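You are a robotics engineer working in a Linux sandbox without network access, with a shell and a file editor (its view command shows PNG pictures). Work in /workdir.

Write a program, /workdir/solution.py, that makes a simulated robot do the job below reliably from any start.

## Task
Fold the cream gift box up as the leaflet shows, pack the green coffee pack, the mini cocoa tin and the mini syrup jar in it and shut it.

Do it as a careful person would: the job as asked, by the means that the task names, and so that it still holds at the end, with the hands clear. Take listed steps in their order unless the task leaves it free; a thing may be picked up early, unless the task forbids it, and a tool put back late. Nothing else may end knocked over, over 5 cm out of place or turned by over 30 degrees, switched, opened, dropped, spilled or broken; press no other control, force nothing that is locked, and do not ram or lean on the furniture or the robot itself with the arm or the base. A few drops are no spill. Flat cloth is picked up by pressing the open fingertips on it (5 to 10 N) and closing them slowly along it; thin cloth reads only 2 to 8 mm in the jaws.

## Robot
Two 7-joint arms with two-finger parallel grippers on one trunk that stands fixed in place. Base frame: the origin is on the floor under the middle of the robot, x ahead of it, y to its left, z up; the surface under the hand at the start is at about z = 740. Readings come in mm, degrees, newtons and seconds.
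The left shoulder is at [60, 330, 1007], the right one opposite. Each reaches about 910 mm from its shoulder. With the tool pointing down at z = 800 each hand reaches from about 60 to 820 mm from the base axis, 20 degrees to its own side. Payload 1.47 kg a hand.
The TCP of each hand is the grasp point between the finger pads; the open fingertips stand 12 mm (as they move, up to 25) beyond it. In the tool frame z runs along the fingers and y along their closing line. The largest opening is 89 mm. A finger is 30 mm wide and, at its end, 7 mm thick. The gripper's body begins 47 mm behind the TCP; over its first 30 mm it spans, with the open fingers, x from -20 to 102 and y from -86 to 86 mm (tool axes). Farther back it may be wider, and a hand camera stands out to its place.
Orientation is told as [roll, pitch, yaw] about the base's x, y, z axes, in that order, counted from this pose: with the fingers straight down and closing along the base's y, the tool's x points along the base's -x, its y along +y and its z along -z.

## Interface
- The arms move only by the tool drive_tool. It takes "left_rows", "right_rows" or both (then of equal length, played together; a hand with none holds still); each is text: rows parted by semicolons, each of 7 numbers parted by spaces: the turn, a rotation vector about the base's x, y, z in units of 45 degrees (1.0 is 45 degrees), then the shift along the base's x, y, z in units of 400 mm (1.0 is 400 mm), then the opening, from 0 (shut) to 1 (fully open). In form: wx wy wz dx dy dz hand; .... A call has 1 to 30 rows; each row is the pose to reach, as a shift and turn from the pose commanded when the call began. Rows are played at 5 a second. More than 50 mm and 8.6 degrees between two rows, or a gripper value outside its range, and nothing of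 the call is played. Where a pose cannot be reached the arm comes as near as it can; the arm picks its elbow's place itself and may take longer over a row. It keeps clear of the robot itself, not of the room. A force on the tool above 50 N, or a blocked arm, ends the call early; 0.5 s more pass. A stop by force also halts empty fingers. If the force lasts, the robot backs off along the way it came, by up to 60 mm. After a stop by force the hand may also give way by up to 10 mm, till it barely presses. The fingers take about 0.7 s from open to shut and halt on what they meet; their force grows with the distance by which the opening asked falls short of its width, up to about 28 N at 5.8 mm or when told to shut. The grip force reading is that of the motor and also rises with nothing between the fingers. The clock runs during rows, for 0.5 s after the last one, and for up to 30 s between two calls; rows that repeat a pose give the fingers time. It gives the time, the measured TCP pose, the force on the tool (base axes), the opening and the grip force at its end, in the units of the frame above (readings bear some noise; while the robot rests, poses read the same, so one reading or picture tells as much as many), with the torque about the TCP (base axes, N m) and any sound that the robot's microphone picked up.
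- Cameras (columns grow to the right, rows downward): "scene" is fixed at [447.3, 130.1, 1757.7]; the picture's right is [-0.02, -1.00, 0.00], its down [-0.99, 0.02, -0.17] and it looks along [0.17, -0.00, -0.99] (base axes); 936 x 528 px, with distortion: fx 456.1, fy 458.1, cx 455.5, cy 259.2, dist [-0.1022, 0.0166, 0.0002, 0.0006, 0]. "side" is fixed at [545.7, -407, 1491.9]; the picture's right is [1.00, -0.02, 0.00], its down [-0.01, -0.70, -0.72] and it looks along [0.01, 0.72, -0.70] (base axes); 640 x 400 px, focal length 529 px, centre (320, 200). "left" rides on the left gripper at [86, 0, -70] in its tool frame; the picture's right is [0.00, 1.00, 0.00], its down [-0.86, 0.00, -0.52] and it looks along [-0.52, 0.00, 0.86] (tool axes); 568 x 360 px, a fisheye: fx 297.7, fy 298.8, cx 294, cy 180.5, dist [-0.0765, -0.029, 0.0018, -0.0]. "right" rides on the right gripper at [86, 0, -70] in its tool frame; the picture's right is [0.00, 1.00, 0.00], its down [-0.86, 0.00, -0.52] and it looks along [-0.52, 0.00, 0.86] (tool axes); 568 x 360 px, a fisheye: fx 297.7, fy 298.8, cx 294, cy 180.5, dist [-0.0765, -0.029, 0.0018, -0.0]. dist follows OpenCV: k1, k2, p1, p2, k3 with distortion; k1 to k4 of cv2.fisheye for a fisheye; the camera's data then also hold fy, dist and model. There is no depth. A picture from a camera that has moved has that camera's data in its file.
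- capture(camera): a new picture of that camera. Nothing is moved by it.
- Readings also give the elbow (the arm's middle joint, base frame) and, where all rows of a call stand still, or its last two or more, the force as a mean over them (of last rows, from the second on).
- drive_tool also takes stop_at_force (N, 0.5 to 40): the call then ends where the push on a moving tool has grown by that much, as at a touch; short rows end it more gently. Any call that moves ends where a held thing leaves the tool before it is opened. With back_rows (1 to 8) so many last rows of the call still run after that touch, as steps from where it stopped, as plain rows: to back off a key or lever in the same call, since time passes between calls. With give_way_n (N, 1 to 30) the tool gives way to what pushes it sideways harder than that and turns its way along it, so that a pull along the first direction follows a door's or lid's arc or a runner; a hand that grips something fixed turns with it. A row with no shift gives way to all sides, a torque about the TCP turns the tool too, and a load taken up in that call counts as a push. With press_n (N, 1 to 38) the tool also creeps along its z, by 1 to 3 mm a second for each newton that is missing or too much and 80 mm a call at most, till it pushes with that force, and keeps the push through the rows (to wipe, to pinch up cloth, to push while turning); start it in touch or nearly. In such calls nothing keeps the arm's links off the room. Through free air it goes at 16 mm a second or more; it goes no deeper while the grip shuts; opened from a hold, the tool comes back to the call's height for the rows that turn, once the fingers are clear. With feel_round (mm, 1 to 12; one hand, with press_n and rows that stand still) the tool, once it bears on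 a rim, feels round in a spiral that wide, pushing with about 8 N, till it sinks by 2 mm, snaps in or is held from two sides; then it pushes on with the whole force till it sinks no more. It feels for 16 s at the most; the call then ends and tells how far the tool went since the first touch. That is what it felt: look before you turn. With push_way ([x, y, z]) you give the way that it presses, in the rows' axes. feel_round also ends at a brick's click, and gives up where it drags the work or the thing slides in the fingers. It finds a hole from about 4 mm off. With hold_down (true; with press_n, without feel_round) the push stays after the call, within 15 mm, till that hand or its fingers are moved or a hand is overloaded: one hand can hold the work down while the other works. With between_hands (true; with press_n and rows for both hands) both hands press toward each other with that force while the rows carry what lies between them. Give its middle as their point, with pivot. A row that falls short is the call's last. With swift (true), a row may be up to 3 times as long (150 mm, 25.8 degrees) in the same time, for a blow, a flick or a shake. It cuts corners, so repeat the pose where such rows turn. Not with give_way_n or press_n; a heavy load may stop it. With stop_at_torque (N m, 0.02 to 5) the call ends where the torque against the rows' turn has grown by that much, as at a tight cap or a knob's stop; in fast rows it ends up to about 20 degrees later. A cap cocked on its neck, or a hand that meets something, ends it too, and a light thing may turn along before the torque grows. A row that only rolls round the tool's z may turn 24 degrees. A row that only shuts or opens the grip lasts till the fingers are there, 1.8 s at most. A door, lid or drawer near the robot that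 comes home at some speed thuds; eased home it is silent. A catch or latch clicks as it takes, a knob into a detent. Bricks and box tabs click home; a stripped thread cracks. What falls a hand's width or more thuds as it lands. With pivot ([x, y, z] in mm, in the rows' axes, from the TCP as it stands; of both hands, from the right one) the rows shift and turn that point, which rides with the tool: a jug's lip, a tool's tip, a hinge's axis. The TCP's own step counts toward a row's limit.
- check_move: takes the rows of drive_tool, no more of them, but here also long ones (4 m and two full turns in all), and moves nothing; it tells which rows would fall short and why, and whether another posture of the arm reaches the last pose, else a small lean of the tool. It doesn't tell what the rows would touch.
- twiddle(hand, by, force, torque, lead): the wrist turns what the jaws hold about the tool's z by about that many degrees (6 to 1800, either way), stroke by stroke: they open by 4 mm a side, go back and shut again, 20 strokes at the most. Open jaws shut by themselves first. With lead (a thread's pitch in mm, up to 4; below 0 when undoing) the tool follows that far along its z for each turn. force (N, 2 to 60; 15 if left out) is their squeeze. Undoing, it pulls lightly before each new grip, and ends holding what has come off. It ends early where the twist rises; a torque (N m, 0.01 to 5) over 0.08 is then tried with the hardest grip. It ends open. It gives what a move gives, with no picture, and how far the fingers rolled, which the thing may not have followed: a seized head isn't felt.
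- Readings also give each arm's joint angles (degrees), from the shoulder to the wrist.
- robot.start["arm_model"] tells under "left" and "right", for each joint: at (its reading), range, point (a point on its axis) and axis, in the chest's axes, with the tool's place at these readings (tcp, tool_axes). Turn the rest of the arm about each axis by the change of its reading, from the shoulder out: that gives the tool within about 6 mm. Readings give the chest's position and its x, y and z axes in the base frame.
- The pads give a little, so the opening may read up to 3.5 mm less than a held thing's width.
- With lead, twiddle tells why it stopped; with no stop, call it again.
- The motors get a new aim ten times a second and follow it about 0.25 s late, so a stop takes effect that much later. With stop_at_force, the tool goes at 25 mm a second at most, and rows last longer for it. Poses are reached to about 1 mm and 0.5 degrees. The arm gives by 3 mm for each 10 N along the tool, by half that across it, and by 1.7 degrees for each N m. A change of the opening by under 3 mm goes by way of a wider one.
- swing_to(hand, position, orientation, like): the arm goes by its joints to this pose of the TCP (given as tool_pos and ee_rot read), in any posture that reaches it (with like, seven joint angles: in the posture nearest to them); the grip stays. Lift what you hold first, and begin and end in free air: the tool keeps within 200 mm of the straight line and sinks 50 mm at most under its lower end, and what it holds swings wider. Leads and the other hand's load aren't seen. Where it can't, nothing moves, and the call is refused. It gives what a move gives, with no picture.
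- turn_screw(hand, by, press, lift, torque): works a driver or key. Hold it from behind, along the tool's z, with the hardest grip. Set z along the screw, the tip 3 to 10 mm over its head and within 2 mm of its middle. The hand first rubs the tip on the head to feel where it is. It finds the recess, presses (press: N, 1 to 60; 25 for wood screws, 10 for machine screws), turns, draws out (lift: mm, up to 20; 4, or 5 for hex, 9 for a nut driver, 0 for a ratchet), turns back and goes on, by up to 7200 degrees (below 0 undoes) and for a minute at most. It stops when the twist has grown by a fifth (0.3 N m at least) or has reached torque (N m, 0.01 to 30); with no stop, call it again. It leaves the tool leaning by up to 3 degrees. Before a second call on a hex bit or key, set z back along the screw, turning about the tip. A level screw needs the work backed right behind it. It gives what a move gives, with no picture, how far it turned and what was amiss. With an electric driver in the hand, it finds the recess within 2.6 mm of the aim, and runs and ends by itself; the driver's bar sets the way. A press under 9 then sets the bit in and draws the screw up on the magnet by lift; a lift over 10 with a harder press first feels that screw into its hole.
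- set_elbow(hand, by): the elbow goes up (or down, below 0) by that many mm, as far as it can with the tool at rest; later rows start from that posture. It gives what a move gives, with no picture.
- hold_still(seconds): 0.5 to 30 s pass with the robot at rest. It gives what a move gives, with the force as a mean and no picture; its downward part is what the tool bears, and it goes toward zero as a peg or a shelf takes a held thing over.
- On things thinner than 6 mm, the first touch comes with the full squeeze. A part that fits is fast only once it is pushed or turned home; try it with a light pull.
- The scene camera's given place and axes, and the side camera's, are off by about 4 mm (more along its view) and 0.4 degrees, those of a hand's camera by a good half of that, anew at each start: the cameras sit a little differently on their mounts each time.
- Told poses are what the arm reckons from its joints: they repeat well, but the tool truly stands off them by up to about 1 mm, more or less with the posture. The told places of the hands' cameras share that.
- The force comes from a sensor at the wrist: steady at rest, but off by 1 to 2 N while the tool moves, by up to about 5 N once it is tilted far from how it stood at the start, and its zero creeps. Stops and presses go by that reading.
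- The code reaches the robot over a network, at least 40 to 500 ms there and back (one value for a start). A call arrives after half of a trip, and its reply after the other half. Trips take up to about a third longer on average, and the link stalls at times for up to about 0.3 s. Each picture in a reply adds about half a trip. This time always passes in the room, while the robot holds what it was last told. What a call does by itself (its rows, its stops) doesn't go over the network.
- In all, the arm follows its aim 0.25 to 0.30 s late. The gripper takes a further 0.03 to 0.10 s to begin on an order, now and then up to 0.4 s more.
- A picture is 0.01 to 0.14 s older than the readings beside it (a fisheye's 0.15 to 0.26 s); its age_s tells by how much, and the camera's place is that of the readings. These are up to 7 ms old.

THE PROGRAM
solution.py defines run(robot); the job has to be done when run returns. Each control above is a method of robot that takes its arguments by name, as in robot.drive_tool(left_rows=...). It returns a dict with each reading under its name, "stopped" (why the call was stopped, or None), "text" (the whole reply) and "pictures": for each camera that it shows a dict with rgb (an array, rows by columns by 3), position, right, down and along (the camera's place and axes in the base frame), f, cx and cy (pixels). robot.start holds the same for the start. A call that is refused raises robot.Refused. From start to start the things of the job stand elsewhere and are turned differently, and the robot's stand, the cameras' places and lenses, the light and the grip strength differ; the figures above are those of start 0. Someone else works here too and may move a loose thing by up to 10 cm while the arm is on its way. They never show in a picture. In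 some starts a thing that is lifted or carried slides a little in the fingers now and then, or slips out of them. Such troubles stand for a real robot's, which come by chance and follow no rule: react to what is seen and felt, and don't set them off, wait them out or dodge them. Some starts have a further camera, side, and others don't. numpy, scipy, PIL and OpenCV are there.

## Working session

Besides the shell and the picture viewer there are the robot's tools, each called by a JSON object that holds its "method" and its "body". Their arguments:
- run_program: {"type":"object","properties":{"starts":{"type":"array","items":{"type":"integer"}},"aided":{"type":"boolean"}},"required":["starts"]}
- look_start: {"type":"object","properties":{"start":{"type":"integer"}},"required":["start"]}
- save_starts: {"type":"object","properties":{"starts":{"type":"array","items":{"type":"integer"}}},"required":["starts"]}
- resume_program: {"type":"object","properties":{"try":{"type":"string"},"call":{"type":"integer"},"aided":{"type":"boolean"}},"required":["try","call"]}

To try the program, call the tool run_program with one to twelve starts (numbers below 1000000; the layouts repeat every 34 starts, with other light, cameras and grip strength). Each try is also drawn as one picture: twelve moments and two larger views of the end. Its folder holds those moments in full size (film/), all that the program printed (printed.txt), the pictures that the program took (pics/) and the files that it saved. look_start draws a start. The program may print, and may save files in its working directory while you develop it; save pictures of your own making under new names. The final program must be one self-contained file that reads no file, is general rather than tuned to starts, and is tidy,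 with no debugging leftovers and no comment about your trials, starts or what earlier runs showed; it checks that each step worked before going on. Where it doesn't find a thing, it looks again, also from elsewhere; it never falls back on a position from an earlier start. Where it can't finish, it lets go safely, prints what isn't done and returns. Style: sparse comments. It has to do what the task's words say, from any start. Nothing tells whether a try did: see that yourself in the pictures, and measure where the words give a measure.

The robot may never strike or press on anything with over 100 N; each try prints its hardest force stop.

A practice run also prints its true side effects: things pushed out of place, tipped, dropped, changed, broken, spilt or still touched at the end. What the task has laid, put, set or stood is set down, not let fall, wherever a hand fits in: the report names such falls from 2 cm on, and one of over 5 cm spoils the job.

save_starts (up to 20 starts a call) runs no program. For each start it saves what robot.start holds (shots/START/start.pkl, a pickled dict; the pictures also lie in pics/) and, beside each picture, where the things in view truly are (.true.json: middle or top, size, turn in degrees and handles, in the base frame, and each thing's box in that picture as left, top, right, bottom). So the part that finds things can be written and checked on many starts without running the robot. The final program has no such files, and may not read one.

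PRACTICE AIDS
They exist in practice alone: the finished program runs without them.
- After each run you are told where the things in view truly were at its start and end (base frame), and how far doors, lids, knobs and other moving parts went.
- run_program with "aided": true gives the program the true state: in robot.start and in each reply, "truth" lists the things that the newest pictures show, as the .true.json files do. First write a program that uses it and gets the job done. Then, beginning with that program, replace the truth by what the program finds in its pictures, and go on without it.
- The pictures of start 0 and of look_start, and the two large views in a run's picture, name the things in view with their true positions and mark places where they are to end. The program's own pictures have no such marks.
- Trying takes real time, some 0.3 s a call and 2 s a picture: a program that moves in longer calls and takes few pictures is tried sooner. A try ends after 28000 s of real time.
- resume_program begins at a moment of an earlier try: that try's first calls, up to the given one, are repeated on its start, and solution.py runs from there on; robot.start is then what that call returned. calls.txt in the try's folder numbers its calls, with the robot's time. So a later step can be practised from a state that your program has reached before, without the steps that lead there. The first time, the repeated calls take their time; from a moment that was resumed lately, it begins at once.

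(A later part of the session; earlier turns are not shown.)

```bash
cd /workdir; cat dev/core.py
```

```text
import functools
import heapq
import itertools
import re

import cv2
import numpy as np
from scipy import ndimage, optimize
from scipy.spatial.transform import Rotation

X, Y, Z = np.eye(3)
DOWN = np.diag([-1., 1., -1.])
HANDS = ('left', 'right')
SIDE = {'left': 1, 'right': -1}
HAND = {1: 'left', -1: 'right'}
OTHER = {'left': 'right', 'right': 'left'}
TABLE = 740.
SPAN = 88.7
AMPLE = 24.
CARRY, HOVER = 68., 100.
MAST = np.array([-105., 0.])


class Trouble(Exception):
    pass


def unit(v):
    v = np.asarray(v, float)
    return v / np.linalg.norm(v)


def rot(axis, deg):
    return Rotation.from_rotvec(unit(axis) * np.radians(deg)).as_matrix()


def rotvec(R):
    return Rotation.from_matrix(R).as_rotvec()


def wrap(deg):
    return (deg + 180) % 360 - 180


def sin(deg):
    return np.sin(np.radians(deg))


def cos(deg):
    return np.cos(np.radians(deg))


def tool(fingers, camera):
    """Tool orientation from the way the fingers point and the side the camera is on."""
    z = unit(fingers)
    x = unit(camera - z * (camera @ z))
    return np.stack([x, np.cross(z, x), z], 1)


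def tip(gap, x=0., y=0.):
    """A point level with the fingertips, in the tool frame."""
    return np.array([x, y, np.interp(gap / SPAN, [0, .25, .5, .75, 1], [23.7, 24.6, 23.3, 19, 11.7])])


class Frame:
    def __init__(self, o, R):
        self.o, self.R = np.asarray(o, float), R

    @staticmethod
    def flat(x, y, yaw):
        return Frame([x, y, TABLE], rot(Z, yaw))

    @property
    def yaw(self):
        return np.degrees(np.arctan2(self.R[1, 0], self.R[0, 0]))

    def out(self, p):
        return self.o + np.asarray(p, float) @ self.R.T

    def into(self, p):
        return (np.asarray(p, float) - self.o) @ self.R

    def sub(self, p, R=np.eye(3)):
        return Frame(self.out(p), self.R @ R)

    def at(self, p, R, gap, point=None):
        """The pose (TCP, orientation, gap) that puts a point of the tool, by default its tip, at p."""
        R = self.R @ R
        return self.out(p) - R @ (tip(gap) if point is None else point), R, gap


WORLD = Frame(np.zeros(3), np.eye(3))


def shifted(pose, by, gap=None):
    return pose[0] + by, pose[1], pose[2] if gap is None else gap


def backed(pose, mm, gap=None):
    return shifted(pose, -mm * pose[1][:, 2], gap)


def raised(pose, height):
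    return shifted(pose, Z * max(0, TABLE + height - pose[0][2]))


def turned(pose, point, axis, deg):
    R = rot(axis, deg)
    return point + R @ (pose[0] - point), R @ pose[1], pose[2]


def between(a, b, k):
    turn = Rotation.from_rotvec(rotvec(b[1] @ a[1].T) * k).as_matrix()
    return a[0] + (b[0] - a[0]) * k, turn @ a[1], a[2] + (b[2] - a[2]) * k


def rows_needed(a, b, step, turn):
    return int(max(np.linalg.norm(b[0] - a[0]) / step, np.degrees(np.linalg.norm(rotvec(b[1] @ a[1].T))) / turn,
                   abs(b[2] - a[2]) / max(step, 4), 1e-3) - 1e-6) + 1


def dense(path, step, turn):
    out = []
    for a, b in zip(path, path[1:]):
        n = rows_needed(a, b, step, turn)
        out += [between(a, b, (k + 1) / n) for k in range(n)]
    return out


class Arm:
    RADII = np.array([56, 56, 58, 56, 52, 54, 50, 30, 46, 56, 54, 50, 50, 28, 24, 24, 24.])
    LINKS = 11
    HAND = np.array([[0, 0, -150], [-5, 0, -90], [86, 0, -70], [0, 40, -50], [0, -40, -50], [0, 0, 2.]])

    def __init__(self, model, chest, side):
        self.side = side
        self.axes = np.array([unit(a) for a in model['axis']])
        self.points = np.array(model['point']) + chest
        self.zero = np.array(model['at'])
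        self.tcp = np.array(model['tcp']) + chest
        self.R = Rotation.from_matrix(np.array(model['tool_axes']).T).as_matrix()
        self.low, self.high = np.array(model['range']).T
        self.K = np.array([np.cross(np.eye(3), a) for a in self.axes])
        self.KK = self.K @ self.K

    def fk(self, q):
        d = (q - self.zero)[:, None, None]
        R, t, P, A = np.eye(3), np.zeros(3), [], []
        for a, p, Q in zip(self.axes, self.points, np.eye(3) + sin(d) * self.K + (1 - cos(d)) * self.KK):
            P.append(R @ p + t)
            A.append(R @ a)
            R = R @ Q
            t = P[-1] - R @ p
        return R @ self.tcp + t, R @ self.R, np.array(P), np.array(A)

    def ik(self, q, p, R, tries=12):
        """Least joint motion from q, as the rows are played. Gives the joints, the miss and the free direction."""
        for _ in range(tries):
            t, Q, P, A = self.fk(q)
            D = R @ Q.T
            e = np.r_[(p - t) / 300, D[2, 1] - D[1, 2], D[0, 2] - D[2, 0], D[1, 0] - D[0, 1]] * [1, 1, 1, .5, .5, .5]
            J = np.vstack([np.cross(A, t - P).T / 300, A.T])
            if np.abs(e).max() < 2e-3:
                break
            d = J.T @ np.linalg.solve(J @ J.T + 1e-4 * np.eye(6), e)
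            q = q + np.degrees(d * min(1, .3 / np.abs(d).max()))
        return q, np.abs(e).max() * 300, J

    def postures(self, p, R):
        """Postures that reach a pose: elbow up, then swung round to either side."""
        sign = np.sign(self.axes[0, 2])
        w = p - R[:, 2] * 247 - self.points[0]
        q = np.array([sign * np.degrees(np.arctan2(w[1], w[0])), 20, 0, 100, 0, 60, 0])
        for pose in dense([(*self.fk(q)[:2], 0), (p, R, 0)], 60, 20):
            q, miss, J = self.ik(q, *pose[:2])
        found = [q]
        for way in (1, -1):
            q, last = found[0], way * np.array([1., 0, -1, 0, 0, 0, 0])
            for k in range(10):
                free = np.linalg.svd(self.ik(q, p, R)[2])[2][-1]
                last = free * np.sign(free @ last)
                q = self.ik(q + 14 * last, p, R)[0]
                found += [q] * (k % 2)
        return [wrap(q) for q in found] if miss < 2 else []

    def spheres(self, q):
        """The links as spheres; the housings of elbow and wrist stand out to the arm's own side."""
        t, R, P, A = self.fk(q)
        upper, fore = P[3] - P[1], A[4] * ((P[3] - P[5]) @ A[4])
        elbow, wrist = self.side * A[3], self.side * A[5]
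        return np.array([P[1] + .35 * upper + 20 * elbow, P[1] + .7 * upper, P[3], P[3] + 68 * elbow,
                         P[5] + fore + 50 * elbow, P[5] + .75 * fore + 10 * elbow, P[5] + .48 * fore,
                         P[5] + .22 * fore + 70 * wrist, P[5] + 58 * wrist, P[5], t - 235 * R[:, 2],
                         *(t + self.HAND @ R.T)])


class Plan:
    """A way to the start of a path: rows out, perhaps a swing of the joints, and rows back."""

    def __init__(self, least, cost, path, first, out, swing=None, back=()):
        self.least, self.path, self.first = least, path, first
        self.score = min(least, 40) - cost - .3 * max(abs(first[2]) - 45, 0)
        self.out, self.swing, self.back, self.number = out, swing, back, 0


class Rig:
    def __init__(self, robot):
        self.robot, self.reply = robot, robot.start
        chest = np.array(robot.start['chest position'])
        self.arm = {h: Arm(robot.start['arm_model'][h], chest, SIDE[h]) for h in HANDS}
        self.cmd = {h: (*self.pose(h), min(self.gap(h), SPAN)) for h in HANDS}
        self.wall, self.leaflet, self.solids, self.others = np.inf, None, [], None
        self.held, self.clicks = {}, 0

    def pose(self, h):
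        R = Rotation.from_euler('xyz', self.reply[h + '_ee_rot'], degrees=True).as_matrix() @ DOWN
        return np.array(self.reply[h + '_tool_pos'], float), R

    def point(self, h, point):
        p, R = self.pose(h)
        return p + R @ point

    def gap(self, h):
        return self.reply[h + '_finger_gap']

    def force(self, h):
        return np.array(self.reply[h + '_force'], float)

    def joints(self, h):
        return np.array(self.reply[h + '_joint angles'], float)

    def astray(self, h):
        """How much farther a hand is from its commanded pose than its load accounts for."""
        (p, R), (aim, aimed, _) = self.pose(h), self.cmd[h]
        return np.linalg.norm(p - aim) + 100 * np.linalg.norm(rotvec(R @ aimed.T)) - np.linalg.norm(self.force(h))

    def play(self, paths, step=45., turn=8., touch=None):
        """Moves one hand, or both in step, through lists of poses. A push that grows by touch (N) is an error."""
        paths = {h: [self.cmd[h]] + list(path) for h, path in paths.items()}
        rows = {h: [] for h in paths}
        for i in range(max(map(len, paths.values())) - 1):
            legs = {h: (p[min(i, len(p) - 1)], p[min(i + 1, len(p) - 1)]) for h, p in paths.items()}
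            n = max(rows_needed(*leg, step, turn) for leg in legs.values())
            for h, leg in legs.items():
                rows[h] += [between(*leg, (k + 1) / n) for k in range(n)]
        if not rows[h]:
            return
        for i in range(0, len(rows[h]), 30):
            part = {h: r[i:i + 30] for h, r in rows.items()}
            for h, r in part.items():
                self.guard(h, r)
            self.reply = self.robot.drive_tool(**{h + '_rows': self.text(h, r) for h, r in part.items()},
                                               **({'stop_at_force': touch} if touch else {}))
            stopped = self.reply['stopped']
            self.clicks += 'click' in str(self.reply.get('heard'))
            self.cmd.update({h: r[-1] for h, r in part.items()})
            short = any(self.astray(h) > 20 for h in part)
            for hand in HANDS:
                if stopped and hand in part or self.astray(hand) > 4:
                    note(self, 'resync %.1f' % self.astray(hand), hand)
                    self.cmd[hand] = (*self.pose(hand), self.cmd[hand][2])
            for hand, (what, least) in list(self.held.items()):
                if self.gap(hand) < least:
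                    del self.held[hand]
                    raise Trouble('the %s slipped out of the fingers' % what)
            if stopped and 'left the tool' in stopped:
                # Card that gives way in the jaws reads like a lost load.
                done = i + int((re.findall(r'row (\d+)', stopped) or [len(part[h])])[0])
                return self.play({h: r[max(done - 2, 0):] for h, r in rows.items()}, step, turn, touch)
            if stopped or short:
                raise Trouble('a move was stopped: ' + (stopped or 'the hand fell short'))

    def guard(self, h, rows):
        q, arm = self.joints(h), self.arm[h]
        limit = max(self.wall, (arm.spheres(q)[:, 1] + arm.RADII).max()) + 6
        for pose in rows:
            q = arm.ik(q, *pose[:2])[0]
            if (arm.spheres(q)[:, 1] + arm.RADII).max() > limit:
                raise Trouble('the %s arm would meet the wall' % h)

    def text(self, h, rows):
        p0, R0, _ = self.cmd[h]
        return ';'.join(' '.join('%.5f' % v for v in (*np.degrees(rotvec(R @ R0.T)) / 45, *(p - p0) / 400,
                                                      np.clip(gap / SPAN, 0, 1))) for p, R, gap in rows)

    def perform(self, h, *legs):
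        """Enters and plays legs (hand, poses, step, action afterwards) in which the other hand has a part too."""
        self.enter(h, [pose for leg in legs if leg[0] == h for pose in leg[1]])
        for hand, poses, step, *after in legs:
            self.go(hand, *poses, step=step, turn=6)
            for action in after:
                action()

    def go(self, h, *path, **options):
        return self.play({h: path}, **options)

    def move(self, h, by, **options):
        return self.go(h, shifted(self.cmd[h], by), **options)

    def grip(self, h, gap):
        self.cmd[h] = shifted(self.cmd[h], 0, gap)
        self.go(h, self.cmd[h])
        return self.gap(h)

    def take(self, h, what, least, most):
        """Shuts the fingers on something whose thickness lies between these bounds."""
        gap = self.grip(h, 0)
        note(self, 'take ' + what, h)
        self.held[h] = what, min(gap, least)
        if not least < gap < most:
            raise Trouble('the %s is not in the fingers: they read %.1f mm' % (what, gap))

    def holder(self, what):
        return next((h for h, held in self.held.items() if held[0] == what), None)

    def release(self, h, gap, far):
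        self.held.pop(h, None)
        self.grip(h, gap)
        self.go(h, backed(self.cmd[h], far), step=25)

    def bear(self, h, force, rest=0.):
        """Gives way, or pushes on, until the hand bears down with this force and has no sideways load."""
        for _ in range(9):
            f = self.force(h) - rest
            if abs(f[2] - force) < 3.5 and np.hypot(*f[:2]) < 2.5:
                break
            self.move(h, np.clip([f[0] / 2.2, f[1] / 2.2, (f[2] - force) / 2.6], -5, 5), step=2.5)

    def feel(self, h, way, force, far, step):
        """Steps along a direction until the push, read at rest, has grown by force."""
        rest = self.force(h)
        for _ in range(int(far / step) + 1):
            self.move(h, way * step)
            push = (rest - self.force(h)) @ way
            if push >= force:
                return push
        return None

    def press(self, h, force):
        """Bears down on what lies just under the hand."""
        rest = self.force(h)
        if self.feel(h, -Z, 3, 12, 2.) is None:
            raise Trouble('nothing to press on')
        self.bear(h, force, rest)

    def from_leaflet(self, points):
        x, y, z = np.moveaxis(self.leaflet.into(points), -1, 0)
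        return np.maximum.reduce([.48 * z - .88 * x, z - 270, np.abs(y) - 215])

    def room(self, h, q, transit=False, alone=False):
        """The least clearance (mm) of a posture from joint limits, the room and the other arm; in transit, the work too."""
        arm = self.arm[h]
        c, r, n = arm.spheres(q), arm.RADII, arm.LINKS
        gaps = [3 * np.minimum(q - arm.low, arm.high - q), self.wall - c[:, 1] - r, c[:n, 2] - r[:n] - TABLE,
                np.linalg.norm(c[:, :2] - MAST, axis=1) - r - 35]
        if not alone:
            gaps.append(np.linalg.norm(c[:, None] - self.others[:, None], axis=3) - r[:, None] - r - 20)
            gaps[-1][:, n:, n:] += 35 if transit else 60
        if self.leaflet:
            gaps.append(self.from_leaflet(c) - r)
        if transit:
            gaps.append(c[:, 2] - r - TABLE - 25)
            for frame, low, high in self.solids:
                p = frame.into(c)
                gaps.append(np.linalg.norm(p - np.clip(p, low, high), axis=1) - r + 10)
        return min(g.min() for g in gaps)

    def rehearse(self, h, q, path, transit=False, floor=-499, alone=False):
        """The least clearance along a path of poses played from a posture, and the posture at its end."""
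        least = np.inf
        for pose in dense(path, 45, 15):
            q, miss, _ = self.arm[h].ik(q, *pose[:2])
            # Near a singular shoulder or wrist there is no telling which way the arm turns.
            regular = 3 * np.hypot(q[[1, 5]], (np.abs(q[[2, 4]]) - 90) / 2).min() - 30
            least = min(least, max(regular, 2), self.room(h, q, transit, alone) if miss < 2 else -500)
            if least < floor:
                break
        return least, q

    def high(self, h, pose):
        """A pose of the same orientation above everything on the table, on the hand's own side."""
        wrist = pose[0] - 200 * pose[1][:, 2]
        wrist[0] = np.clip(wrist[0], 280, 430)
        wrist[1] = np.clip(wrist[1], 170, min(330, self.wall - 190)) if h == 'left' else np.clip(wrist[1], -380, -170)
        p = wrist + 200 * pose[1][:, 2]
        p[2] = max(p[2], TABLE + 260)
        return p, pose[1], pose[2]

    def plan(self, h, path, later):
        """The best way to the first pose of a path, for the sake of the whole path and of later poses."""
        now, plans = self.cmd[h], []

        def best():
            return max(plans, key=lambda plan: plan.score)

        def leave(pose):
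            """A hand that stands in a tight place is free to go, if that makes it no tighter."""
            least, q = self.rehearse(h, self.joints(h), [now, now, pose])
            return (max(least, 30) if least > tight - 3 else least), q

        def course(q, floor=-499):
            least, q = self.rehearse(h, q, path, False, floor)
            return min(least, self.rehearse(h, q, [path[-1], *later], False, floor, True)[0])

        tight = self.rehearse(h, self.joints(h), [now, now])[0]
        for cost, clear in enumerate((110, 180, 260)):
            over = [raised(now, clear), raised(path[0], clear)]
            a, q = leave(over[0])
            b, q = self.rehearse(h, q, over, True)
            c, q = self.rehearse(h, q, over[1:] + path[:1])
            plans.append(Plan(min(a, b, c, course(q)), 2 * cost, path, q, over + path[:1]))
            if best().score > AMPLE:
                return best()
        exits = []
        nearer = shifted(raised(now, 150), 60 * unit((self.arm[h].points[0] - now[0]) * [1, 1, 0]))
        for way in ([raised(now, 180)], [raised(now, 270)], [raised(backed(now, 70), 220)], [raised(now, 180), self.high(h, now)],
                    [raised(now, 90), nearer, self.high(h, now)]):
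            a, q = leave(way[0])
            b, q = self.rehearse(h, q, way, True)
            exits.append((min(a, b), q, way))
        for way in ([raised(path[0], 180)], [raised(path[0], 270)], [self.high(h, path[0]), raised(path[0], 180)]):
            for end in self.arm[h].postures(*way[0][:2]):
                floor = best().score + 5
                b, first = self.rehearse(h, end, way[:1] + way, True, floor)
                if b > floor:
                    c, first = self.rehearse(h, first, way[-1:] + path[:1], False, floor)
                    b = min(b, c, course(first, floor) if c > floor else c)
                for a, q, out in exits:
                    cost = 5 + .06 * np.abs(end - q)[:6].max() + len(way) + len(out)
                    if min(a, b, 40) - cost > best().score:
                        swung = min(self.room(h, q + k * (end - q), True) for k in np.linspace(.1, .9, 9))
                        plans.append(Plan(min(a, b, swung), cost, path, first, out, (way[0], end), way[1:] + path[:1]))
        return best()

    def mind(self, h, plan=None):
        """Notes the room that an arm takes up: as it stands, or all along the path of a plan."""
        arm, postures = self.arm[h], [plan.first if plan else self.joints(h)]
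        for pose in dense(plan.path if plan else [], 45, 15):
            postures.append(arm.ik(postures[-1], *pose[:2])[0])
        self.others = np.array([arm.spheres(q) for q in postures])

    def choose(self, h, paths, beside=None, enough=AMPLE, later=()):
        """The plan for whichever path suits the arm best; the first with enough room will do."""
        self.mind(OTHER[h], beside)
        plans = []
        for number, path in enumerate(paths):
            plans.append(self.plan(h, path, later))
            plans[-1].number = number
            if plans[-1].least > enough:
                break
        return max(plans, key=lambda plan: plan.score)

    def follow(self, h, plan):
        note(self, 'plan %d least %.0f%s' % (plan.number, plan.least, ' swing' * bool(plan.swing)), h)
        if plan.least < 0:
            raise Trouble('the %s arm has no room for its next move' % h)
        self.go(h, *plan.out)
        if plan.swing:
            self.swing(h, *plan.swing)
            self.go(h, *plan.back)
        return plan

    def enter(self, h, *paths, **options):
        """Brings the hand to the first pose of one of these paths. The other one makes way if it is idle."""
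        plan = self.choose(h, paths, **options)
        if plan.least < 12 and OTHER[h] not in self.held and 'beside' not in options:
            self.park(OTHER[h])
            plan = self.choose(h, paths, **options)
        return self.follow(h, plan)

    def park(self, *hands):
        """Takes hands out of the way, as far as there is room; one may have to wait for the other."""
        for h in hands * len(hands):
            place = [330, min(300, self.wall - 190) if h == 'left' else -380, TABLE + 260]
            if np.linalg.norm(self.cmd[h][0] - place) > 50:
                plan = self.choose(h, [[WORLD.at(place, tool(-Z, camera), 40)] for camera in (-Y, X, Y)])
                if plan.least > 1:
                    self.follow(h, plan)

    def swing(self, h, pose, q):
        angles = Rotation.from_matrix(pose[1] @ DOWN.T).as_euler('xyz', degrees=True)
        self.reply = self.robot.swing_to(hand=h, position=pose[0].tolist(), orientation=angles.tolist(), like=q.tolist())
        self.cmd[h] = (pose[0], pose[1], self.cmd[h][2])
        if self.reply['stopped']:
            self.cmd[h] = (*self.pose(h), self.cmd[h][2])
            raise Trouble('a swing was stopped: ' + self.reply['stopped'])
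```

```bash
cd /workdir; cat dev/eyes.py dev/site.py
```

```text
# The blank, in the frame of its base: x toward the lid, y to the left. Hinges lie at half the card's thickness.
CARD, HALF_DEPTH, HALF_WIDTH, HEIGHT = 2.6, 51.4, 93.2, 51.1
EAR_HINGE, LID, WING_HINGE = 90., 99.7, 82.


def mirrored(half):
    return half + [(x, -y) for x, y in half[::-1]]


def panels():
    """Name, parent, hinge point, hinge axis and outline of each panel of the flat blank."""
    top = HALF_DEPTH + HEIGHT
    yield 'base', None, (0, 0), X, mirrored([(-52, 93.2), (52, 93.2)])
    yield 'front', 'base', (-HALF_DEPTH, 0), Y, mirrored([(-91, 3), (-94, 8), (-102, 11), (-102, 91), (-51, 91)])
    yield 'back', 'base', (HALF_DEPTH, 0), -Y, mirrored([(51, 90), (top, 90)])
    yield 'lid', 'back', (top, 0), -Y, mirrored([(top, 82), (top + LID, 82)])
    yield 'tuck', 'lid', (top + LID, 0), -Y, mirrored([(202, 77), (227, 77), (237, 74.3), (244.3, 67), (247, 57)])
    for side, hand in HAND.items():
        for name, parent, hinge, outline in (
                ('front ear', 'front', EAR_HINGE, [(-54, 90), (-54, 138), (-85, 138), (-99, 114), (-100, 90)]),
                ('back ear', 'back', EAR_HINGE, [(54, 90), (54, 138), (85, 138), (99, 114), (100, 90)]),
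                ('wall', 'base', HALF_WIDTH, [(-52.5, 93), (-52.5, 144.3), (52.5, 144.3), (52.5, 93)]),
                ('rim', hand + ' wall', 144.3, [(-52, 144), (-49, 151.1), (49, 151.1), (52, 144)]),
                ('inner wall', hand + ' rim', 151.1, [(-49, 151), (-46, 201.5), (46, 201.5), (49, 151)]),
                ('wing', 'lid', WING_HINGE, [(106, 82), (110, 95), (120, 105), (150, 124), (181, 124), (196, 82)])):
            yield hand + ' ' + name, parent, (0, side * hinge), side * X, [(x, side * y) for x, y in outline]


def card_shape(angles, loose=()):
    """The faces of the box with its creases at these angles, each with whether it hangs on no loose crease."""
    placed, firm, faces = {None: WORLD}, {None: True}, []
    for name, parent, hinge, axis, outline in panels():
        hinge, turn = np.array([*hinge, CARD / 2]), rot(axis, angles.get(name, 0))
        placed[name], firm[name] = placed[parent].sub(hinge - turn @ hinge, turn), firm[parent] and name not in loose
        faces += [(placed[name].out([(x, y, z) for x, y in outline]), firm[name]) for z in (0, CARD)]
    return faces


def prism(outline, height):
    low, high = (np.array([(x, y, z) for x, y in outline], float) for z in (0, height))
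    sides = [np.array([low[k - 1], low[k], high[k], high[k - 1]]) for k in range(len(low))]
    return [(face, True) for face in [low, high] + sides]


def ring(face, step):
    """Points along the edges of a face, and the way each edge runs."""
    points, ways = [], []
    for a, b in zip(face, np.roll(face, -1, 0)):
        n = int(np.linalg.norm(b - a) / step) + 1
        points += [a + (b - a) * (k + .5) / n for k in range(n)]
        ways += [unit(b - a)] * n
    return np.array(points), np.array(ways)


def yellowness(rgb):
    """Low on the blue table and higher on everything that lies on it, in light and shade alike."""
    level = np.log(rgb + 6)
    return (level[..., 0] + level[..., 1]) / 2 - level[..., 2]


class View:
    """A picture. The mount is the camera's error: a shift (mm) and a turn (degrees) in its own axes."""

    def __init__(self, picture, mount):
        self.data, self.mount = picture, mount
        self.rgb = picture['rgb'].astype(np.float32)
        self.told = Frame(picture['position'], np.stack([picture[k] for k in ('right', 'down', 'along')], 1))

    def pixels(self, points):
        camera = self.told.sub(self.mount[:3], Rotation.from_rotvec(np.radians(self.mount[3:])).as_matrix())
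        x, y, z = np.moveaxis(camera.into(points), -1, 0)
        k = self.data.get('dist', np.zeros(5))
        off = np.hypot(x, y) + 1e-9
        if self.data.get('model') == 'fisheye':
            r = np.minimum(np.arctan2(off, z), 1.3)
            gain = r * np.polyval([*k[3::-1], 1], r * r) / off
            x, y = x * gain, y * gain
        else:
            z = np.maximum(z, off / 1.7)
            x, y, r2 = x / z, y / z, (off / z) ** 2
            gain = np.polyval([k[4], k[1], k[0], 1], r2)
            x, y = (x * gain + 2 * k[2] * x * y + k[3] * (r2 + 2 * x * x), y * gain + 2 * k[3] * x * y + k[2] * (r2 + 2 * y * y))
        f = self.data['f']
        return np.stack([f * x + self.data['cx'], self.data.get('fy', f) * y + self.data['cy']], -1)

    def read(self, pixels, image=None):
        """The values at a two-dimensional array of pixels; NaN outside the picture."""
        image = self.rgb if image is None else image
        return cv2.remap(image, pixels.astype(np.float32), None, cv2.INTER_LINEAR, borderValue=(np.nan,) * 4)

    def cover(self, faces, frame):
        mask = np.zeros(self.rgb.shape[:2], np.uint8)
        for face, _ in faces:
            corners = np.concatenate([np.linspace(a, b, 5)[:-1] for a, b in zip(face, np.roll(face, -1, 0))])
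            cv2.fillPoly(mask, [(self.pixels(frame.out(corners)) * 16).astype(np.int32)], 1, shift=4)
        return mask.astype(np.float32)

    def contour(self, faces, frame):
        """The points of the trusted faces that lie on the silhouette, their pixels and the outward normals there."""
        points, ways = (np.concatenate(k) for k in zip(*[ring(face, 6) for face, sure in faces if sure]))
        at = self.pixels(frame.out(points))
        way = self.pixels(frame.out(points + ways)) - at
        normal = way[:, ::-1] * [1, -1] / (np.linalg.norm(way, axis=1, keepdims=True) + 1e-9)
        covered = self.read(at[:, None] + normal[:, None] * np.array([-3, -1.2, 1.2, 3])[:, None], self.cover(faces, frame))
        behind, ahead = covered[:, :2].mean(1), covered[:, 2:].mean(1)
        keep = np.abs(behind - ahead) > .85
        return points[keep], at[keep], (normal * np.sign(behind - ahead)[:, None])[keep]

    def edges(self, faces, frame, reach):
        """Where the silhouette's points truly meet the table, within reach (mm); and how many were looked for."""
        points, at, normal = self.contour(faces, frame)
        if not len(points):
            return points, at, normal, 0
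        n = int(reach * self.data['f'] / np.linalg.norm(self.told.o - frame.o)) + 2
        steps = np.arange(-n - 4, n + 5)
        rgb = self.read(at[:, None] + normal[:, None] * steps[:, None])
        yellow = ndimage.uniform_filter1d(np.nan_to_num(yellowness(rgb), nan=9), 3)
        inside, outside = yellow[:, 1:-7], yellow[:, 7:-1]
        table = np.percentile(outside.min(1), 25)
        fall = np.where((outside < table + .25) & (inside < 3), np.minimum(inside - outside, .5), 0)
        linear = np.nan_to_num(rgb[..., :2].mean(-1) - np.exp(table) * rgb[..., 2])
        slope = np.maximum(linear[:, 3:-5] - linear[:, 5:-3], 0) * (fall > .22)
        best = np.argmax(fall * (1 + slope / (slope.max(1, keepdims=True) + 1)) - .1 * np.abs(steps[4:-4]) / n, 1)
        weight = slope ** 2 * (np.abs(np.arange(2 * n + 1) - best[:, None]) <= 2)
        found = weight.sum(1) > 0
        shift = weight @ steps[4:-4] / (weight.sum(1) + 1e-9)
        return points[found], (at + normal * shift[:, None])[found], normal[found], len(points)


def met(views, faces, frame):
    """How many points of a shape's silhouette lie on edges in the pictures, and how many it has."""
    seen = [view.edges(faces, frame, 3) for view in views]
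    return sum((np.abs(((view.pixels(frame.out(points)) - at) * normal).sum(1)) < 1.5).sum()
               for view, (points, at, normal, _) in zip(views, seen)), sum(k[3] for k in seen)


def fit(views, faces, frame, reach=12., calibrate=False):
    """Lays a shape's silhouette on the pictures. Gives its frame and the share of the silhouette that was met."""
    mounts = list({id(view.mount): view.mount for view in views}.values()) if calibrate else []
    doubt = np.tile([3, 3, 3, .3, .3, .3], len(mounts))
    for far in (reach, reach / 2, 3, 2):
        seen = [view.edges(faces, frame, far) for view in views]

        def misses(x):
            for mount, value in zip(mounts, x[3:].reshape(-1, 6)):
                mount[:] = value
            pose = Frame.flat(*x[:3])
            return np.concatenate([((view.pixels(pose.out(points)) - at) * normal).sum(1)
                                   for view, (points, at, normal, _) in zip(views, seen)])

        def cost(x):
            e = misses(x) / (.5 + far / 6)
            return np.r_[np.sign(e) * np.sqrt(np.log1p(e * e)), (x[:3] - start[:3]) / 4, 2 * x[3:] / doubt]

        start = np.concatenate([frame.o[:2], [frame.yaw], *mounts])
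        x = optimize.least_squares(cost, start, max_nfev=15).x
        frame, e = Frame.flat(*x[:3]), misses(x)
    return frame, (np.abs(e) < 1.5).sum() / max(sum(k[3] for k in seen), 1)


class Chart:
    """A picture redrawn on a level plane: rows run along x, columns along y."""
    CELL = 3.
    CORNER = np.array([120., -420.])
    POINTS = CORNER + CELL * np.moveaxis(np.mgrid[:380, :380], 0, -1)

    def __init__(self, view, height=0.):
        self.view = view
        self.pixels = view.pixels(np.dstack([self.POINTS, np.full(self.POINTS.shape[:2], TABLE + height)]))
        self.rgb = view.read(self.pixels, cv2.GaussianBlur(view.rgb, (0, 0), .7))
        yellow, red = yellowness(self.rgb), np.log((self.rgb[..., 0] + 6) / (self.rgb[..., 1] + 6))
        lit = np.where(self.rgb.max(-1) > 25, yellow, np.nan)[70:260, 130:330]
        table = yellow < np.nanpercentile(lit, 8) + .1
        self.yellow, self.red = yellow - np.median(yellow[table]), red - np.median(red[table])
        self.blue = self.yellow < .14

    def edges(self):
        """The blue table's front, right and left edge."""
        blue = ndimage.binary_opening(self.blue, iterations=3)
        rows, columns = (np.flatnonzero(blue.sum(axis) > 25) for axis in (1, 0))
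        return (*self.POINTS[rows[0], columns[0]] - self.CELL / 2, self.POINTS[0, columns[-1], 1])

    def within(self, front, right, left, depth):
        x, y = np.moveaxis(self.POINTS, -1, 0)
        return (x > front) & (x < front + depth) & (y > right) & (y < left)

    def shadow(self, faces, frame):
        """The cells that a shape hides, with a margin."""
        return ndimage.binary_dilation(self.view.read(self.pixels, self.view.cover(faces, frame)) > .5, iterations=4)

    def leaflet(self, allowed):
        """The middle of the leaflet's foot, with x running away from it."""
        labels, _ = ndimage.label(ndimage.binary_opening(~self.blue & allowed, iterations=5))
        far = labels[np.flatnonzero(allowed.any(1))[-8]]
        if not far.any():
            return None
        hull = cv2.convexHull(self.POINTS[labels == np.bincount(far[far > 0]).argmax()].astype(np.float32))[:, 0]
        sides = [(a, b) for a, b in zip(hull, np.roll(hull, -1, 0)) if a[1] - b[1] > 2 * abs(a[0] - b[0])]
        a, b = max(sides, key=lambda side: side[0][1] - side[1][1])
        foot = Frame.flat(*a, np.degrees(np.arctan2(b[0] - a[0], a[1] - b[1])))
        x, y, _ = foot.into(np.c_[hull, np.full(len(hull), TABLE)]).T
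        return foot.sub([0, (y[x < 25].min() + y[x < 25].max()) / 2, 0])

    def spot(self, item, allowed):
        """Where the most of an item's colour lies amid blue, if there is enough of it."""
        colour = ndimage.uniform_filter((item.colour(self.yellow, self.red) & allowed).astype(float), 13)
        blue = self.blue.astype(float)
        around = (ndimage.uniform_filter(blue, 37) * 37 ** 2 - ndimage.uniform_filter(blue, 25) * 25 ** 2) / (37 ** 2 - 25 ** 2)
        score = ndimage.gaussian_filter(colour, 3) * (around > .3)
        return self.POINTS[np.unravel_index(score.argmax(), score.shape)] if score.max() > item.share else None

    def search(self, faces, near, yaws, allowed):
        """The frame at which a shape's silhouette best parts something from the table."""
        image = np.nan_to_num(np.clip(self.yellow - .25, -.2, .2)).astype(np.float32)
        cell, best = np.round((near - self.CORNER) / self.CELL).astype(int), (-np.inf, None)
        half = int(max(np.abs(face).max() for face, _ in faces) * 1.25 / self.CELL) + 6
        patch = np.dstack([self.POINTS[tuple(cell)] + self.CELL * np.moveaxis(np.mgrid[-half:half + 1, -half:half + 1], 0, -1),
                           np.full((2 * half + 1,) * 2, TABLE)])
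        padded, pixels = np.pad(image, half), self.view.pixels(patch)
        for yaw in yaws:
            mask = np.nan_to_num(self.view.read(pixels, self.view.cover(faces, Frame.flat(*self.POINTS[tuple(cell)], yaw))))
            score = cv2.matchTemplate(padded, mask - cv2.GaussianBlur(mask, (0, 0), 4), cv2.TM_CCORR) * allowed
            if score.max() > best[0]:
                best = score.max(), Frame.flat(*self.POINTS[np.unravel_index(score.argmax(), score.shape)], yaw)
        return best[1]


class Item:
    """Something to pack: its size, its place in the box and its colour against the table's."""

    def __init__(self, name, size, slot, share, colour):
        self.name, self.size, self.slot, self.share, self.colour = name, size, slot, share, colour
        self.round = size[0] == size[1]
        self.radius = size[0] / 2 if self.round else np.hypot(*size[:2]) / 2
        self.frame, self.packed = None, False
        corners = [(cos(a), sin(a)) for a in range(0, 360, 20)] if self.round else [(1, 1), (-1, 1), (-1, -1), (1, -1)]
        self.faces = prism(np.array(corners) * size[:2] / 2, size[2])


def goods():
    return [Item('coffee pack', (75, 42, 32), (4, 46), .3, lambda yellow, red: (yellow > .2) & (red < .2 * yellow)),
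            Item('cocoa tin', (44, 44, 37), (21, -8), .07, lambda yellow, red: (red > .4) & (red > .8 * yellow)),
            Item('syrup jar', (40, 40, 40), (-15, -47), .25, lambda yellow, red: (yellow > .68) & (red < .58 * yellow))]


FLAT = card_shape({})
LOCKED = {'front ear': 90, 'back ear': 90, 'wall': 90, 'rim': 88, 'inner wall': 92}


class Site:
    """What is known of the table and the things on it."""

    def __init__(self, rig):
        self.rig, self.items = rig, goods()
        self.mounts = {camera: np.zeros(6) for camera in ('scene', 'left')}
        self.box, self.faces, self.edges = None, FLAT, None
        self.angles, self.loose, self.locked = {}, set(), set()

    def look(self, camera):
        return View(self.rig.robot.capture(camera=camera)['pictures'][camera], self.mounts[camera])

    def look_from(self, point, sides, height=250):
        """A picture by the left hand of a point on the table, from the first of these sides that suits the arm."""
        paths = [[WORLD.at([*point[:2], TABLE + height] + .3 * height * side, tool(-Z, side), SPAN)] for side in sides]
        plan = self.rig.enter('left', *paths)
        return self.look('left'), plan.number

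    def read_room(self, view):
        chart = Chart(view)
        front, right, left = self.edges = chart.edges()
        self.rig.wall = left
        if self.box:
            far = chart.within(front + 250, right + 10, left - 10, 330)
            self.rig.leaflet = chart.leaflet(far & ~chart.shadow(self.faces, self.box))

    def search(self, view, yaws):
        chart = Chart(view)
        front, right, left = self.edges
        near = self.box.o[:2] if self.box else np.array([front + 170, right + 240])
        return fit([view], self.faces, chart.search(self.faces, near, yaws, chart.within(front - 30, right - 30, left, 450)))

    def survey(self):
        """Finds the table, the leaflet and the blank, and learns the cameras' errors from the blank's outline."""
        rig = self.rig
        self.read_room(View(rig.reply['pictures']['scene'], self.mounts['scene']))
        rig.wall -= 10
        rig.park('right')
        for attempt in range(4):
            for mount in self.mounts.values():
                mount[:] = 0
            scene = self.look('scene')
            self.box, share = self.search(scene, range(0, 360, 5))
            self.read_room(scene)
            rig.wall -= 10
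            if share < .4:
                rig.park('left')
                continue
            self.spot_items(scene)
            sides, views = [-X, -Y, X, Y], []
            for _ in range(2):
                view, k = self.look_from(self.box.out([50, 0, 0]), sides)
                views.append(view)
                sides = [sides[k - 2], sides[k - 1], sides[k - 3]] if len(sides) == 4 else sides
            box, share = fit(views, FLAT, self.box, 24)
            box, share = fit(views + [scene], FLAT, box, 24, calibrate=True)
            shares = [fit([view], FLAT, box, 3)[1] for view in views + [scene]]
            note(rig, 'survey %s %s %s' % (np.array(shares) * 100, self.mounts['scene'], self.mounts['left']))
            if min(shares) > .3:
                self.box = box
                self.shape({})
                self.read_room(scene)
                for view in [scene] + views:
                    self.spot_items(view)
                return
        raise Trouble('the flat box was not found')

    def spot_items(self, view):
        for item in self.items:
            if not item.packed:
                self.spot(item, view)

    def spot(self, item, view):
        """Looks for an item on the table in one picture, and notes its place if it is there."""
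        high, low = Chart(view, item.size[2] - 4), Chart(view)
        near = high.spot(item, high.within(*self.edges, 520) & ~high.shadow(self.faces, self.box))
        if near is None:
            return False
        yaws = [0] if item.round else range(0, 180, 10)
        frame = low.search(item.faces, near, yaws, np.linalg.norm(low.POINTS - near, axis=2) < 25)
        frame, share = fit([view], item.faces, frame, 6)
        note(self.rig, 'spot %s %s %.0f %.2f' % (item.name, frame.o[:2], frame.yaw, share))
        if share > .4:
            item.frame = frame
        return share > .4

    def find(self, item):
        """Finds an item on the table, looking from several places if need be."""
        if self.spot(item, self.look('scene')):
            return
        front, _, left = self.edges
        places = [item.frame.o] * bool(item.frame) + [np.array([front + x, left - 170]) for x in (100, 250, 380)]
        for place in places:
            view, _ = self.look_from(place, [-X, -Y, X])
            if self.spot(item, view) or self.spot(item, self.look('scene')):
                return
        raise Trouble('the %s was not found' % item.name)

    def shape(self, angles):
        self.angles.update(angles)
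        self.faces = card_shape(self.angles, self.loose)
        self.place(self.box)

    def gauge(self, name, usual):
        """Measures the angle of a crease. Where it is hidden, it is taken to be the usual one."""
        views, angles = [self.look('scene'), self.look('left')], np.arange(0, usual + 21, 3)
        shapes = [card_shape({**self.angles, name: angle}, [name]) for angle in angles]
        scores = np.array([met(views, [(face, not firm) for face, firm in faces], self.box)[0] for faces in shapes])
        best = np.where(np.abs(angles - usual) > 15, (scores - 8) / 1.3, scores).argmax()
        peak = np.maximum(scores - .7 * scores[best], 0) * (np.abs(angles - angles[best]) < 7)
        self.shape({name: peak @ angles / peak.sum() if scores[best] > 1.4 * np.median(scores) + 8 else usual})
        note(self.rig, 'gauge %s %.0f (%d/%d)' % (name, self.angles[name], scores[best], np.median(scores)))
        return self.angles[name]

    def confirm(self, name, usual, least):
        if self.gauge(name, usual) < least:
            raise Trouble('the crease of the %s is not bent enough' % name)

    def place(self, box):
        corners = np.concatenate([face for face, _ in self.faces])
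        parts = corners[corners[:, 2] < 75], corners[corners[:, 2] > 75]
        self.box, self.rig.solids = box, [(box, part.min(0), part.max(0)) for part in parts if len(part)]

    def locate(self, free=()):
        """Finds the box again, and tells by how much (mm) it has moved. Free hands may be moved for a better view."""
        for attempt in range(3):
            scene = self.look('scene')
            views = [scene, self.look('left')]
            box, share = fit(views, self.faces, self.box, 8)
            other, other_share = fit(views, self.faces, self.search(scene, self.box.yaw + np.arange(-60, 61, 5))[0], 8)
            if other_share > share + .08:
                box, share = other, other_share
            note(self.rig, 'locate %s %.1f share %.2f/%.2f' % (box.o[:2], box.yaw, share, other_share))
            if share > .3 or not free:
                break
            if 'right' in free:
                self.rig.park('right')
            if 'left' in free:
                self.look_from(self.box.o, [rot(Z, 120 * attempt + a) @ Y for a in (45, 90, 0)], 300)
        if share < .15:
            if free:
                raise Trouble('the box was lost from sight')
            return 0.
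        moved = np.linalg.norm(box.o - self.box.o) + 2 * abs(wrap(box.yaw - self.box.yaw))
        self.place(box)
        return moved

    def clearance(self, points, ignored=None):
        """How far points at the table's height are from the wall, the robot, the leaflet and the items."""
        gaps = [self.rig.wall - points[..., 1], points[..., 0] - 190]
        gaps += [self.rig.from_leaflet(points)] if self.rig.leaflet else []
        gaps += [np.linalg.norm((points - item.frame.o)[..., :2], axis=-1) - item.radius
                 for item in self.items if item.frame and not item.packed and item is not ignored]
        return np.min(gaps, 0)
```

```bash
cd /workdir; cat dev/opening.py
```

```text
def lowest(R, gap):
    """How far the lowest fingertip corner lies below the tip's middle."""
    return -min((R @ [x, y, 0])[2] for x in (-15, 15) for y in (-gap / 2 - 6, gap / 2 + 6))


def leaning(side, camera, lean, toward=0.):
    """The hand leaning out to one side of the box, and toward its front."""
    return rot(Y, -toward) @ rot(X, -side * lean) @ tool(-Z, camera)


def pin_path(box, x, y, R):
    pin = box.at([x, y, CARD + 4 + lowest(R, 0)], R, 0)
    return [backed(pin, 60), pin]


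class Lift:
    """Gets the fingers' narrow sides under the edge of the front wall, which lies flat, and raises it.

    One finger drags the edge up by friction; the other stays low and then takes it over."""
    GAP = 26

    def __init__(self, box, y, camera, lean):
        self.edge, self.camera, self.lean, self.level = box.sub([-HALF_DEPTH - HEIGHT, y, 0]), camera, lean, 0.

    def pose(self, finger, x, z=0., lean=0., yaw=0., roll=0.):
        R = rot(Y, -lean) @ rot(Z, yaw) @ rot(X, roll) @ tool(-Z, self.camera * X)
        y = finger * (self.GAP / 2 + 3)
        corner = tip(self.GAP, 15 * self.camera, -y * self.camera)
        floor = lowest(R, self.GAP) + (R @ (corner - tip(self.GAP)))[2]
        return self.edge.at([x, y, self.level + max(z, floor)], R, self.GAP, corner)

    def low(self, x, z=0.):
        return self.pose(1, x, z, yaw=-4, roll=-.7)

    def swap(self, x):
        return [self.pose(1, x + .5 * k / 3, yaw=-4, roll=7.5 * k / 3) for k in (1, 2, 3)] + [
            self.pose(1, x + .5, roll=7.5), self.pose(-1, x + .5, yaw=6, roll=7.5)]

    def arc(self, x):
        path = []
        for a in (7, 10, 14, 19, 25, 32, 40, 50, 60, 70, 80):
            lean = np.interp(a, [4, 25, 60, 90], [0, self.lean, self.lean, 10])
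            under, fade = np.interp(a, [10, 30, 60], [3, 5, 12]), max(0, 1 - a / 40)
            path.append(self.pose(-1, x * (.4 + .6 * fade) + HEIGHT * (1 - cos(a)) + under * sin(lean),
                                  HEIGHT * sin(a) - under * cos(lean), lean, 6 * fade, 7.5 * fade))
        over = [self.pose(-1, HEIGHT + 2 - 38 * cos(a), 38 * sin(a), 10) for a in (95, 110, 123, 110, 90, 70, 50)]
        return path + over + [self.pose(-1, 5, 42, 12), self.pose(-1, -15, 70, 15)]

    def path(self):
        return [self.low(20, 45), self.low(-7)] + self.arc(5)[1::2]

    def sound(self, rig, h):
        """Takes the table's level from the top of the card, since the edge may overhang the table."""
        rig.go(h, self.low(20, 45), self.low(20, CARD + 3), step=25)
        start = rig.cmd[h][0][2]
        touch = rig.feel(h, -Z, 1.5, 7, .8)
        if touch is None:
            raise Trouble('the front wall was not felt')
        self.level = 3 - start + rig.cmd[h][0][2] + touch / 3 + .4
        note(rig, 'level %.1f' % self.level, h)

    def run(self, rig, h, push):
        rig.go(h, self.low(20, 8), self.low(-7, 8), self.low(-7, 3), self.low(-7), step=12)
        rest = rig.force(h)
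        for x in np.arange(-1, 20, 1.5):
            rig.go(h, self.low(x), step=2.5)
            f = self.edge.R.T @ (rig.force(h) - rest)
            if -f[0] - .4 * max(f[2], 0) > push:
                note(rig, 'edge at %.1f' % x, h)
                rig.go(h, *self.swap(x), turn=3)
                rig.go(h, *self.arc(x + .5), step=9, turn=5)
                return True
        rig.go(h, self.low(x, 45))
        return False


def plan_lift(site):
    """Which hand lifts the front wall and how, and how the other pins the base meanwhile."""
    rig, box, best = site.rig, site.box, None
    hands = sorted(HANDS, key=lambda h: -SIDE[h] * (-box.R[1, 0] - .3))
    for h, lean, camera in itertools.product(hands, (25, 14), (-1, 1)):
        away = box.R.T @ (SIDE[OTHER[h]] * Y - .4 * X)
        y = -36 if away[1] > 0 else 36
        lift = Lift(box, y, camera, lean)
        if site.clearance(lift.edge.out([[-20, -12, 0], [-20, 12, 0]])).min() < 22:
            lift = Lift(box, -y, camera, lean)
        plan = rig.choose(h, [lift.path()])
        if plan.least < (best[0] if best else 0):
            continue
        ways = sorted((-90, -60, -30, 0, 30, 60, 90), key=lambda a: -(rot(Z, a) @ X) @ away)
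        pins = [pin_path(box, 10, 10 * sin(a), rot(Z, a) @ rot(Y, 35) @ tool(-Z, side)) for a in ways[:4] for side in (X, -Y, Y)]
        pin = rig.choose(OTHER[h], pins, plan)
        least = min(plan.least, pin.least) - (lean < 25) * 8
        if not best or least > best[0]:
            best = least, h, lift, plan, pin.path
        if least > 18:
            break
    return best if best and best[0] > 4 else None


def draw_nearer(site):
    """Pushes a blank whose front wall faces away, and is out of reach, toward the robot by that wall's edge."""
    rig, box = site.rig, site.box

    def free(shift):
        return site.clearance(box.out(OUTLINE + shift)).min() > 10 and box.out(shift + 55 * X)[0] > site.edges[0] + 60

    shifts = [shift for a in (0, -16, 16) for shift in itertools.takewhile(free, np.outer(range(30, 161, 10), rot(Z, a) @ X))]
    if not shifts:
        raise Trouble('neither hand can get at the front wall')
    shift = min(shifts, key=lambda shift: box.out(shift)[0] + abs(shift[1]))

    def path(camera, lean):
        R = rot(Y, lean) @ tool(-Z, camera * X)
        return [box.at([-HALF_DEPTH - HEIGHT - 29, -155 * shift[1] / shift[0], lowest(R, 46) + z], R, 46) for z in (50, 4)]

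    options = [(h, rig.choose(h, [path(camera, lean) for lean in (10, 20) for camera in (1, -1)])) for h in HANDS]
    h, plan = max(options, key=lambda option: option[1].score)
    rig.go(h, *rig.follow(h, plan).path, step=25)
    touch = rig.feel(h, -Z, 1.5, 9, .8)
    if touch is None:
        raise Trouble('the table was not felt')
    rig.move(h, Z * (touch / 3 + .3))
    rig.move(h, box.R @ (shift + 14 * X), step=10)
    rig.move(h, box.R @ [-10, 0, 60])
    site.place(box.sub(shift))
    rig.park(h)


def raise_front(site):
    rig = site.rig
    site.loose.add('front')
    site.shape({})
    for attempt in range(6):
        choice = plan_lift(site)
        if not choice:
            draw_nearer(site)
            site.locate(HANDS)
            continue
        _, h, lift, plan, pin = choice
        other = OTHER[h]
        rig.follow(h, plan)
        rig.enter(other, pin, beside=plan)
        done, box = False, site.box
        if site.locate() < 15:
            rig.go(other, pin[-1], step=25)
            rig.press(other, 30)
            if site.locate() < 15:
                lift.edge = site.box.sub(box.into(lift.edge.o))
                lift.sound(rig, h)
                done = lift.run(rig, h, 7) or lift.run(rig, h, 5)
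                note(rig, 'lifted', h)
            rig.go(other, pin[-1], shifted(pin[-1], 10 * Z), step=6)
            rig.go(other, pin[0])
        rig.park(other, h)
        site.locate(HANDS)
        if done:
            return site.confirm('front', 54, 30)
    raise Trouble('the front wall could not be raised')


SLOPES = 60, 75, 90
OUTLINE = np.concatenate([ring(face, 30)[0] for face, sure in card_shape({}, ['front'])[::2] if sure])


def home_of(site):
    """Where the box is folded: near the table's front right corner, square to the robot."""
    front, right, _ = site.edges
    spots = [Frame.flat(x, right + y, 0) for x in np.arange(front + 55, front + 200, 10) for y in (135, 120, 105)]
    reach = np.r_[OUTLINE, [[u, 235, 0] for u in (-75, -20, 35, 95)]]
    return max(spots, key=lambda spot: 4 * min(site.clearance(spot.out(reach)).min(), 25) + .5 * spot.o[1]
               - abs(spot.o[0] - 470))


def route(site, goal, turn):
    """Frames along which the blank slides clear of other things to a goal, and the least clearance on the way."""
    start, cell, turns = site.box, 14., max(1, round(abs(turn) / 5))
    front, right, _ = site.edges
    outlines = [OUTLINE @ rot(Z, goal.yaw - turn * k / turns).T for k in range(turns + 1)]
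    scale = np.array([cell, cell, 2.5 * abs(turn) / turns])

    @functools.cache
    def room(node):
        middle = goal.o + [cell * node[0], cell * node[1], 0]
        return min(site.clearance(middle + outlines[node[2]]).min(), middle[0] - front - 20, middle[1] - right - 20)

    first = (*np.round((start.o - goal.o)[:2] / cell).astype(int), turns)
    heap, came = [(0, 0, first, None)], {}
    while (0, 0, 0) not in came:
        _, cost, node, before = heapq.heappop(heap)
        if node in came:
            continue
        came[node] = before
        for step in itertools.product((-1, 0, 1), (-1, 0, 1), (0, -1)):
            to = tuple(a + b for a, b in zip(node, step))
            if to not in came and to[2] >= 0:
                total = cost + np.linalg.norm(scale * step) + .15 * np.clip(25 - room(to), 0, 40) ** 2
                heapq.heappush(heap, (total + 1.3 * np.linalg.norm(scale * to), total, to, node))
    nodes = [(0, 0, 0)]
    while came[nodes[-1]]:
        nodes.append(came[nodes[-1]])
    smooth = ndimage.uniform_filter1d(np.array(nodes[::-1], float), 3, axis=0)[2:-1:2]
    frames = [Frame.flat(*goal.o[:2] + cell * node[:2], goal.yaw - turn * node[2] / turns) for node in smooth]
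    return frames + [goal], min(map(room, nodes[:max(len(nodes) - 3, 1)]))


def front_grip(box, y, camera, gap=0., lean=0.):
    """Fingers astride the front wall where it stands upright."""
    R = leaning(camera, camera * Y, lean)
    return box.at([-HALF_DEPTH, y, CARD / 2 + 13 + lowest(R, 0)], R, gap)


def front_catch(box, y, camera, rest, slope):
    """Fingers at a slope close on the front wall. They follow its edge, which would jam on a pad."""
    R = rot(Y, slope - 90) @ tool(-Z, camera * Y)

    def astride(wall, play):
        across = 38 * np.tan(np.radians(slope - wall))
        gap = abs(across) + CARD + play
        u, v, w = [-HALF_DEPTH - HEIGHT * cos(wall), y, CARD / 2 + HEIGHT * sin(wall)] + rot(Y, slope - 90) @ [across / 2, 0, -38]
        return box.at([u, v, max(w, 6 + lowest(R, gap) - 4 * cos(slope))], R, gap)

    return [backed(astride(rest, 18), 65), astride(rest, 18), *[astride(wall, 6) for wall in np.linspace(rest, slope, 4)]]


def leaned(box, grip, angle):
    """The hand that holds the front wall, with that wall at an angle."""
    return turned(grip, box.out([-HALF_DEPTH, 0, CARD / 2]), box.R @ Y, angle - 90)


def tipped(box, grip, angle):
    """The hand that holds the front wall, with the base raised about its back edge."""
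    return shifted(grip, box.R @ [1 - cos(angle), 0, sin(angle)] * 2 * HALF_DEPTH)


def plan_carry(site, home):
    """A hand, its grip and the frames through which it takes the blank: all the way home if it can."""
    rig, box = site.rig, site.box
    turn = wrap(home.yaw - box.yaw)
    routes = [route(site, home, t) for t in [turn] + [turn - 360 * np.sign(turn)] * int(abs(turn) > 140)]
    routes.sort(key=lambda found: -min(found[1], 15))
    options = []
    for part in (1, .6, .3):
        for (frames, room), (h, y, camera) in itertools.product(routes, (
                ('right', -60, -1), ('right', 60, 1), ('left', 60, 1), ('left', -60, -1), ('right', -60, 1), ('left', 60, -1))):
            frames = frames[:max(1, round(part * len(frames)))]
            path = [front_grip(frame, y, camera) for frame in [box] + frames]
            last = (h, y, camera) == ('right', -60, -1) and frames[-1] is home
            if last:
                grip = path[-1]
                path += [*[tipped(home, grip, a) for a in (45, 90, 45)], grip, leaned(home, grip, 45), grip]
            elif len(routes[0][0]) < 3:
                continue
            plan = rig.choose(h, [front_catch(box, y, camera, site.angles['front'], slope) + path for slope in SLOPES], enough=15)
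            options.append((min(plan.least, 15) + min(room, 10) + 10 * part + 3 * last, h, y, camera, frames, plan, last))
            if plan.least > 15 and room > 5:
                return options[-1][1:]
    return max(options, key=lambda option: option[0])[1:]


def bring_home(site):
    """Takes the box by its front wall to where it is folded. The right hand ends holding that wall upright."""
    rig = site.rig
    for attempt in range(8):
        site.locate(HANDS)
        site.confirm('front', 54, 30)
        site.spot_items(site.look('scene'))
        h, y, camera, frames, plan, last = plan_carry(site, home_of(site))
        rig.follow(h, plan)
        if site.locate() > 8:
            continue
        catch = front_catch(site.box, y, camera, site.angles['front'], SLOPES[plan.number])
        rig.go(h, catch[1], step=25, touch=15)
        rig.go(h, *catch[2:], step=8, turn=5)
        rig.take(h, 'front wall', 1.2, 5)
        rig.go(h, *[front_grip(frame, y, camera) for frame in [site.box] + frames], step=15, turn=5)
        rig.bear(h, 2)
        site.place(frames[-1])
        site.shape({'front': 90})
        if last:
            site.look_from(site.box.out([60, 150, 0]), [X, rot(Z, 45) @ X, Y, -Y], 200)
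            if site.locate() < 20:
                return
        rig.held.pop(h)
        rig.go(h, *front_catch(site.box, y, camera, 54, 90)[::-1], step=8)
        rig.park(h)
    raise Trouble('the box could not be brought to a place for folding')
```

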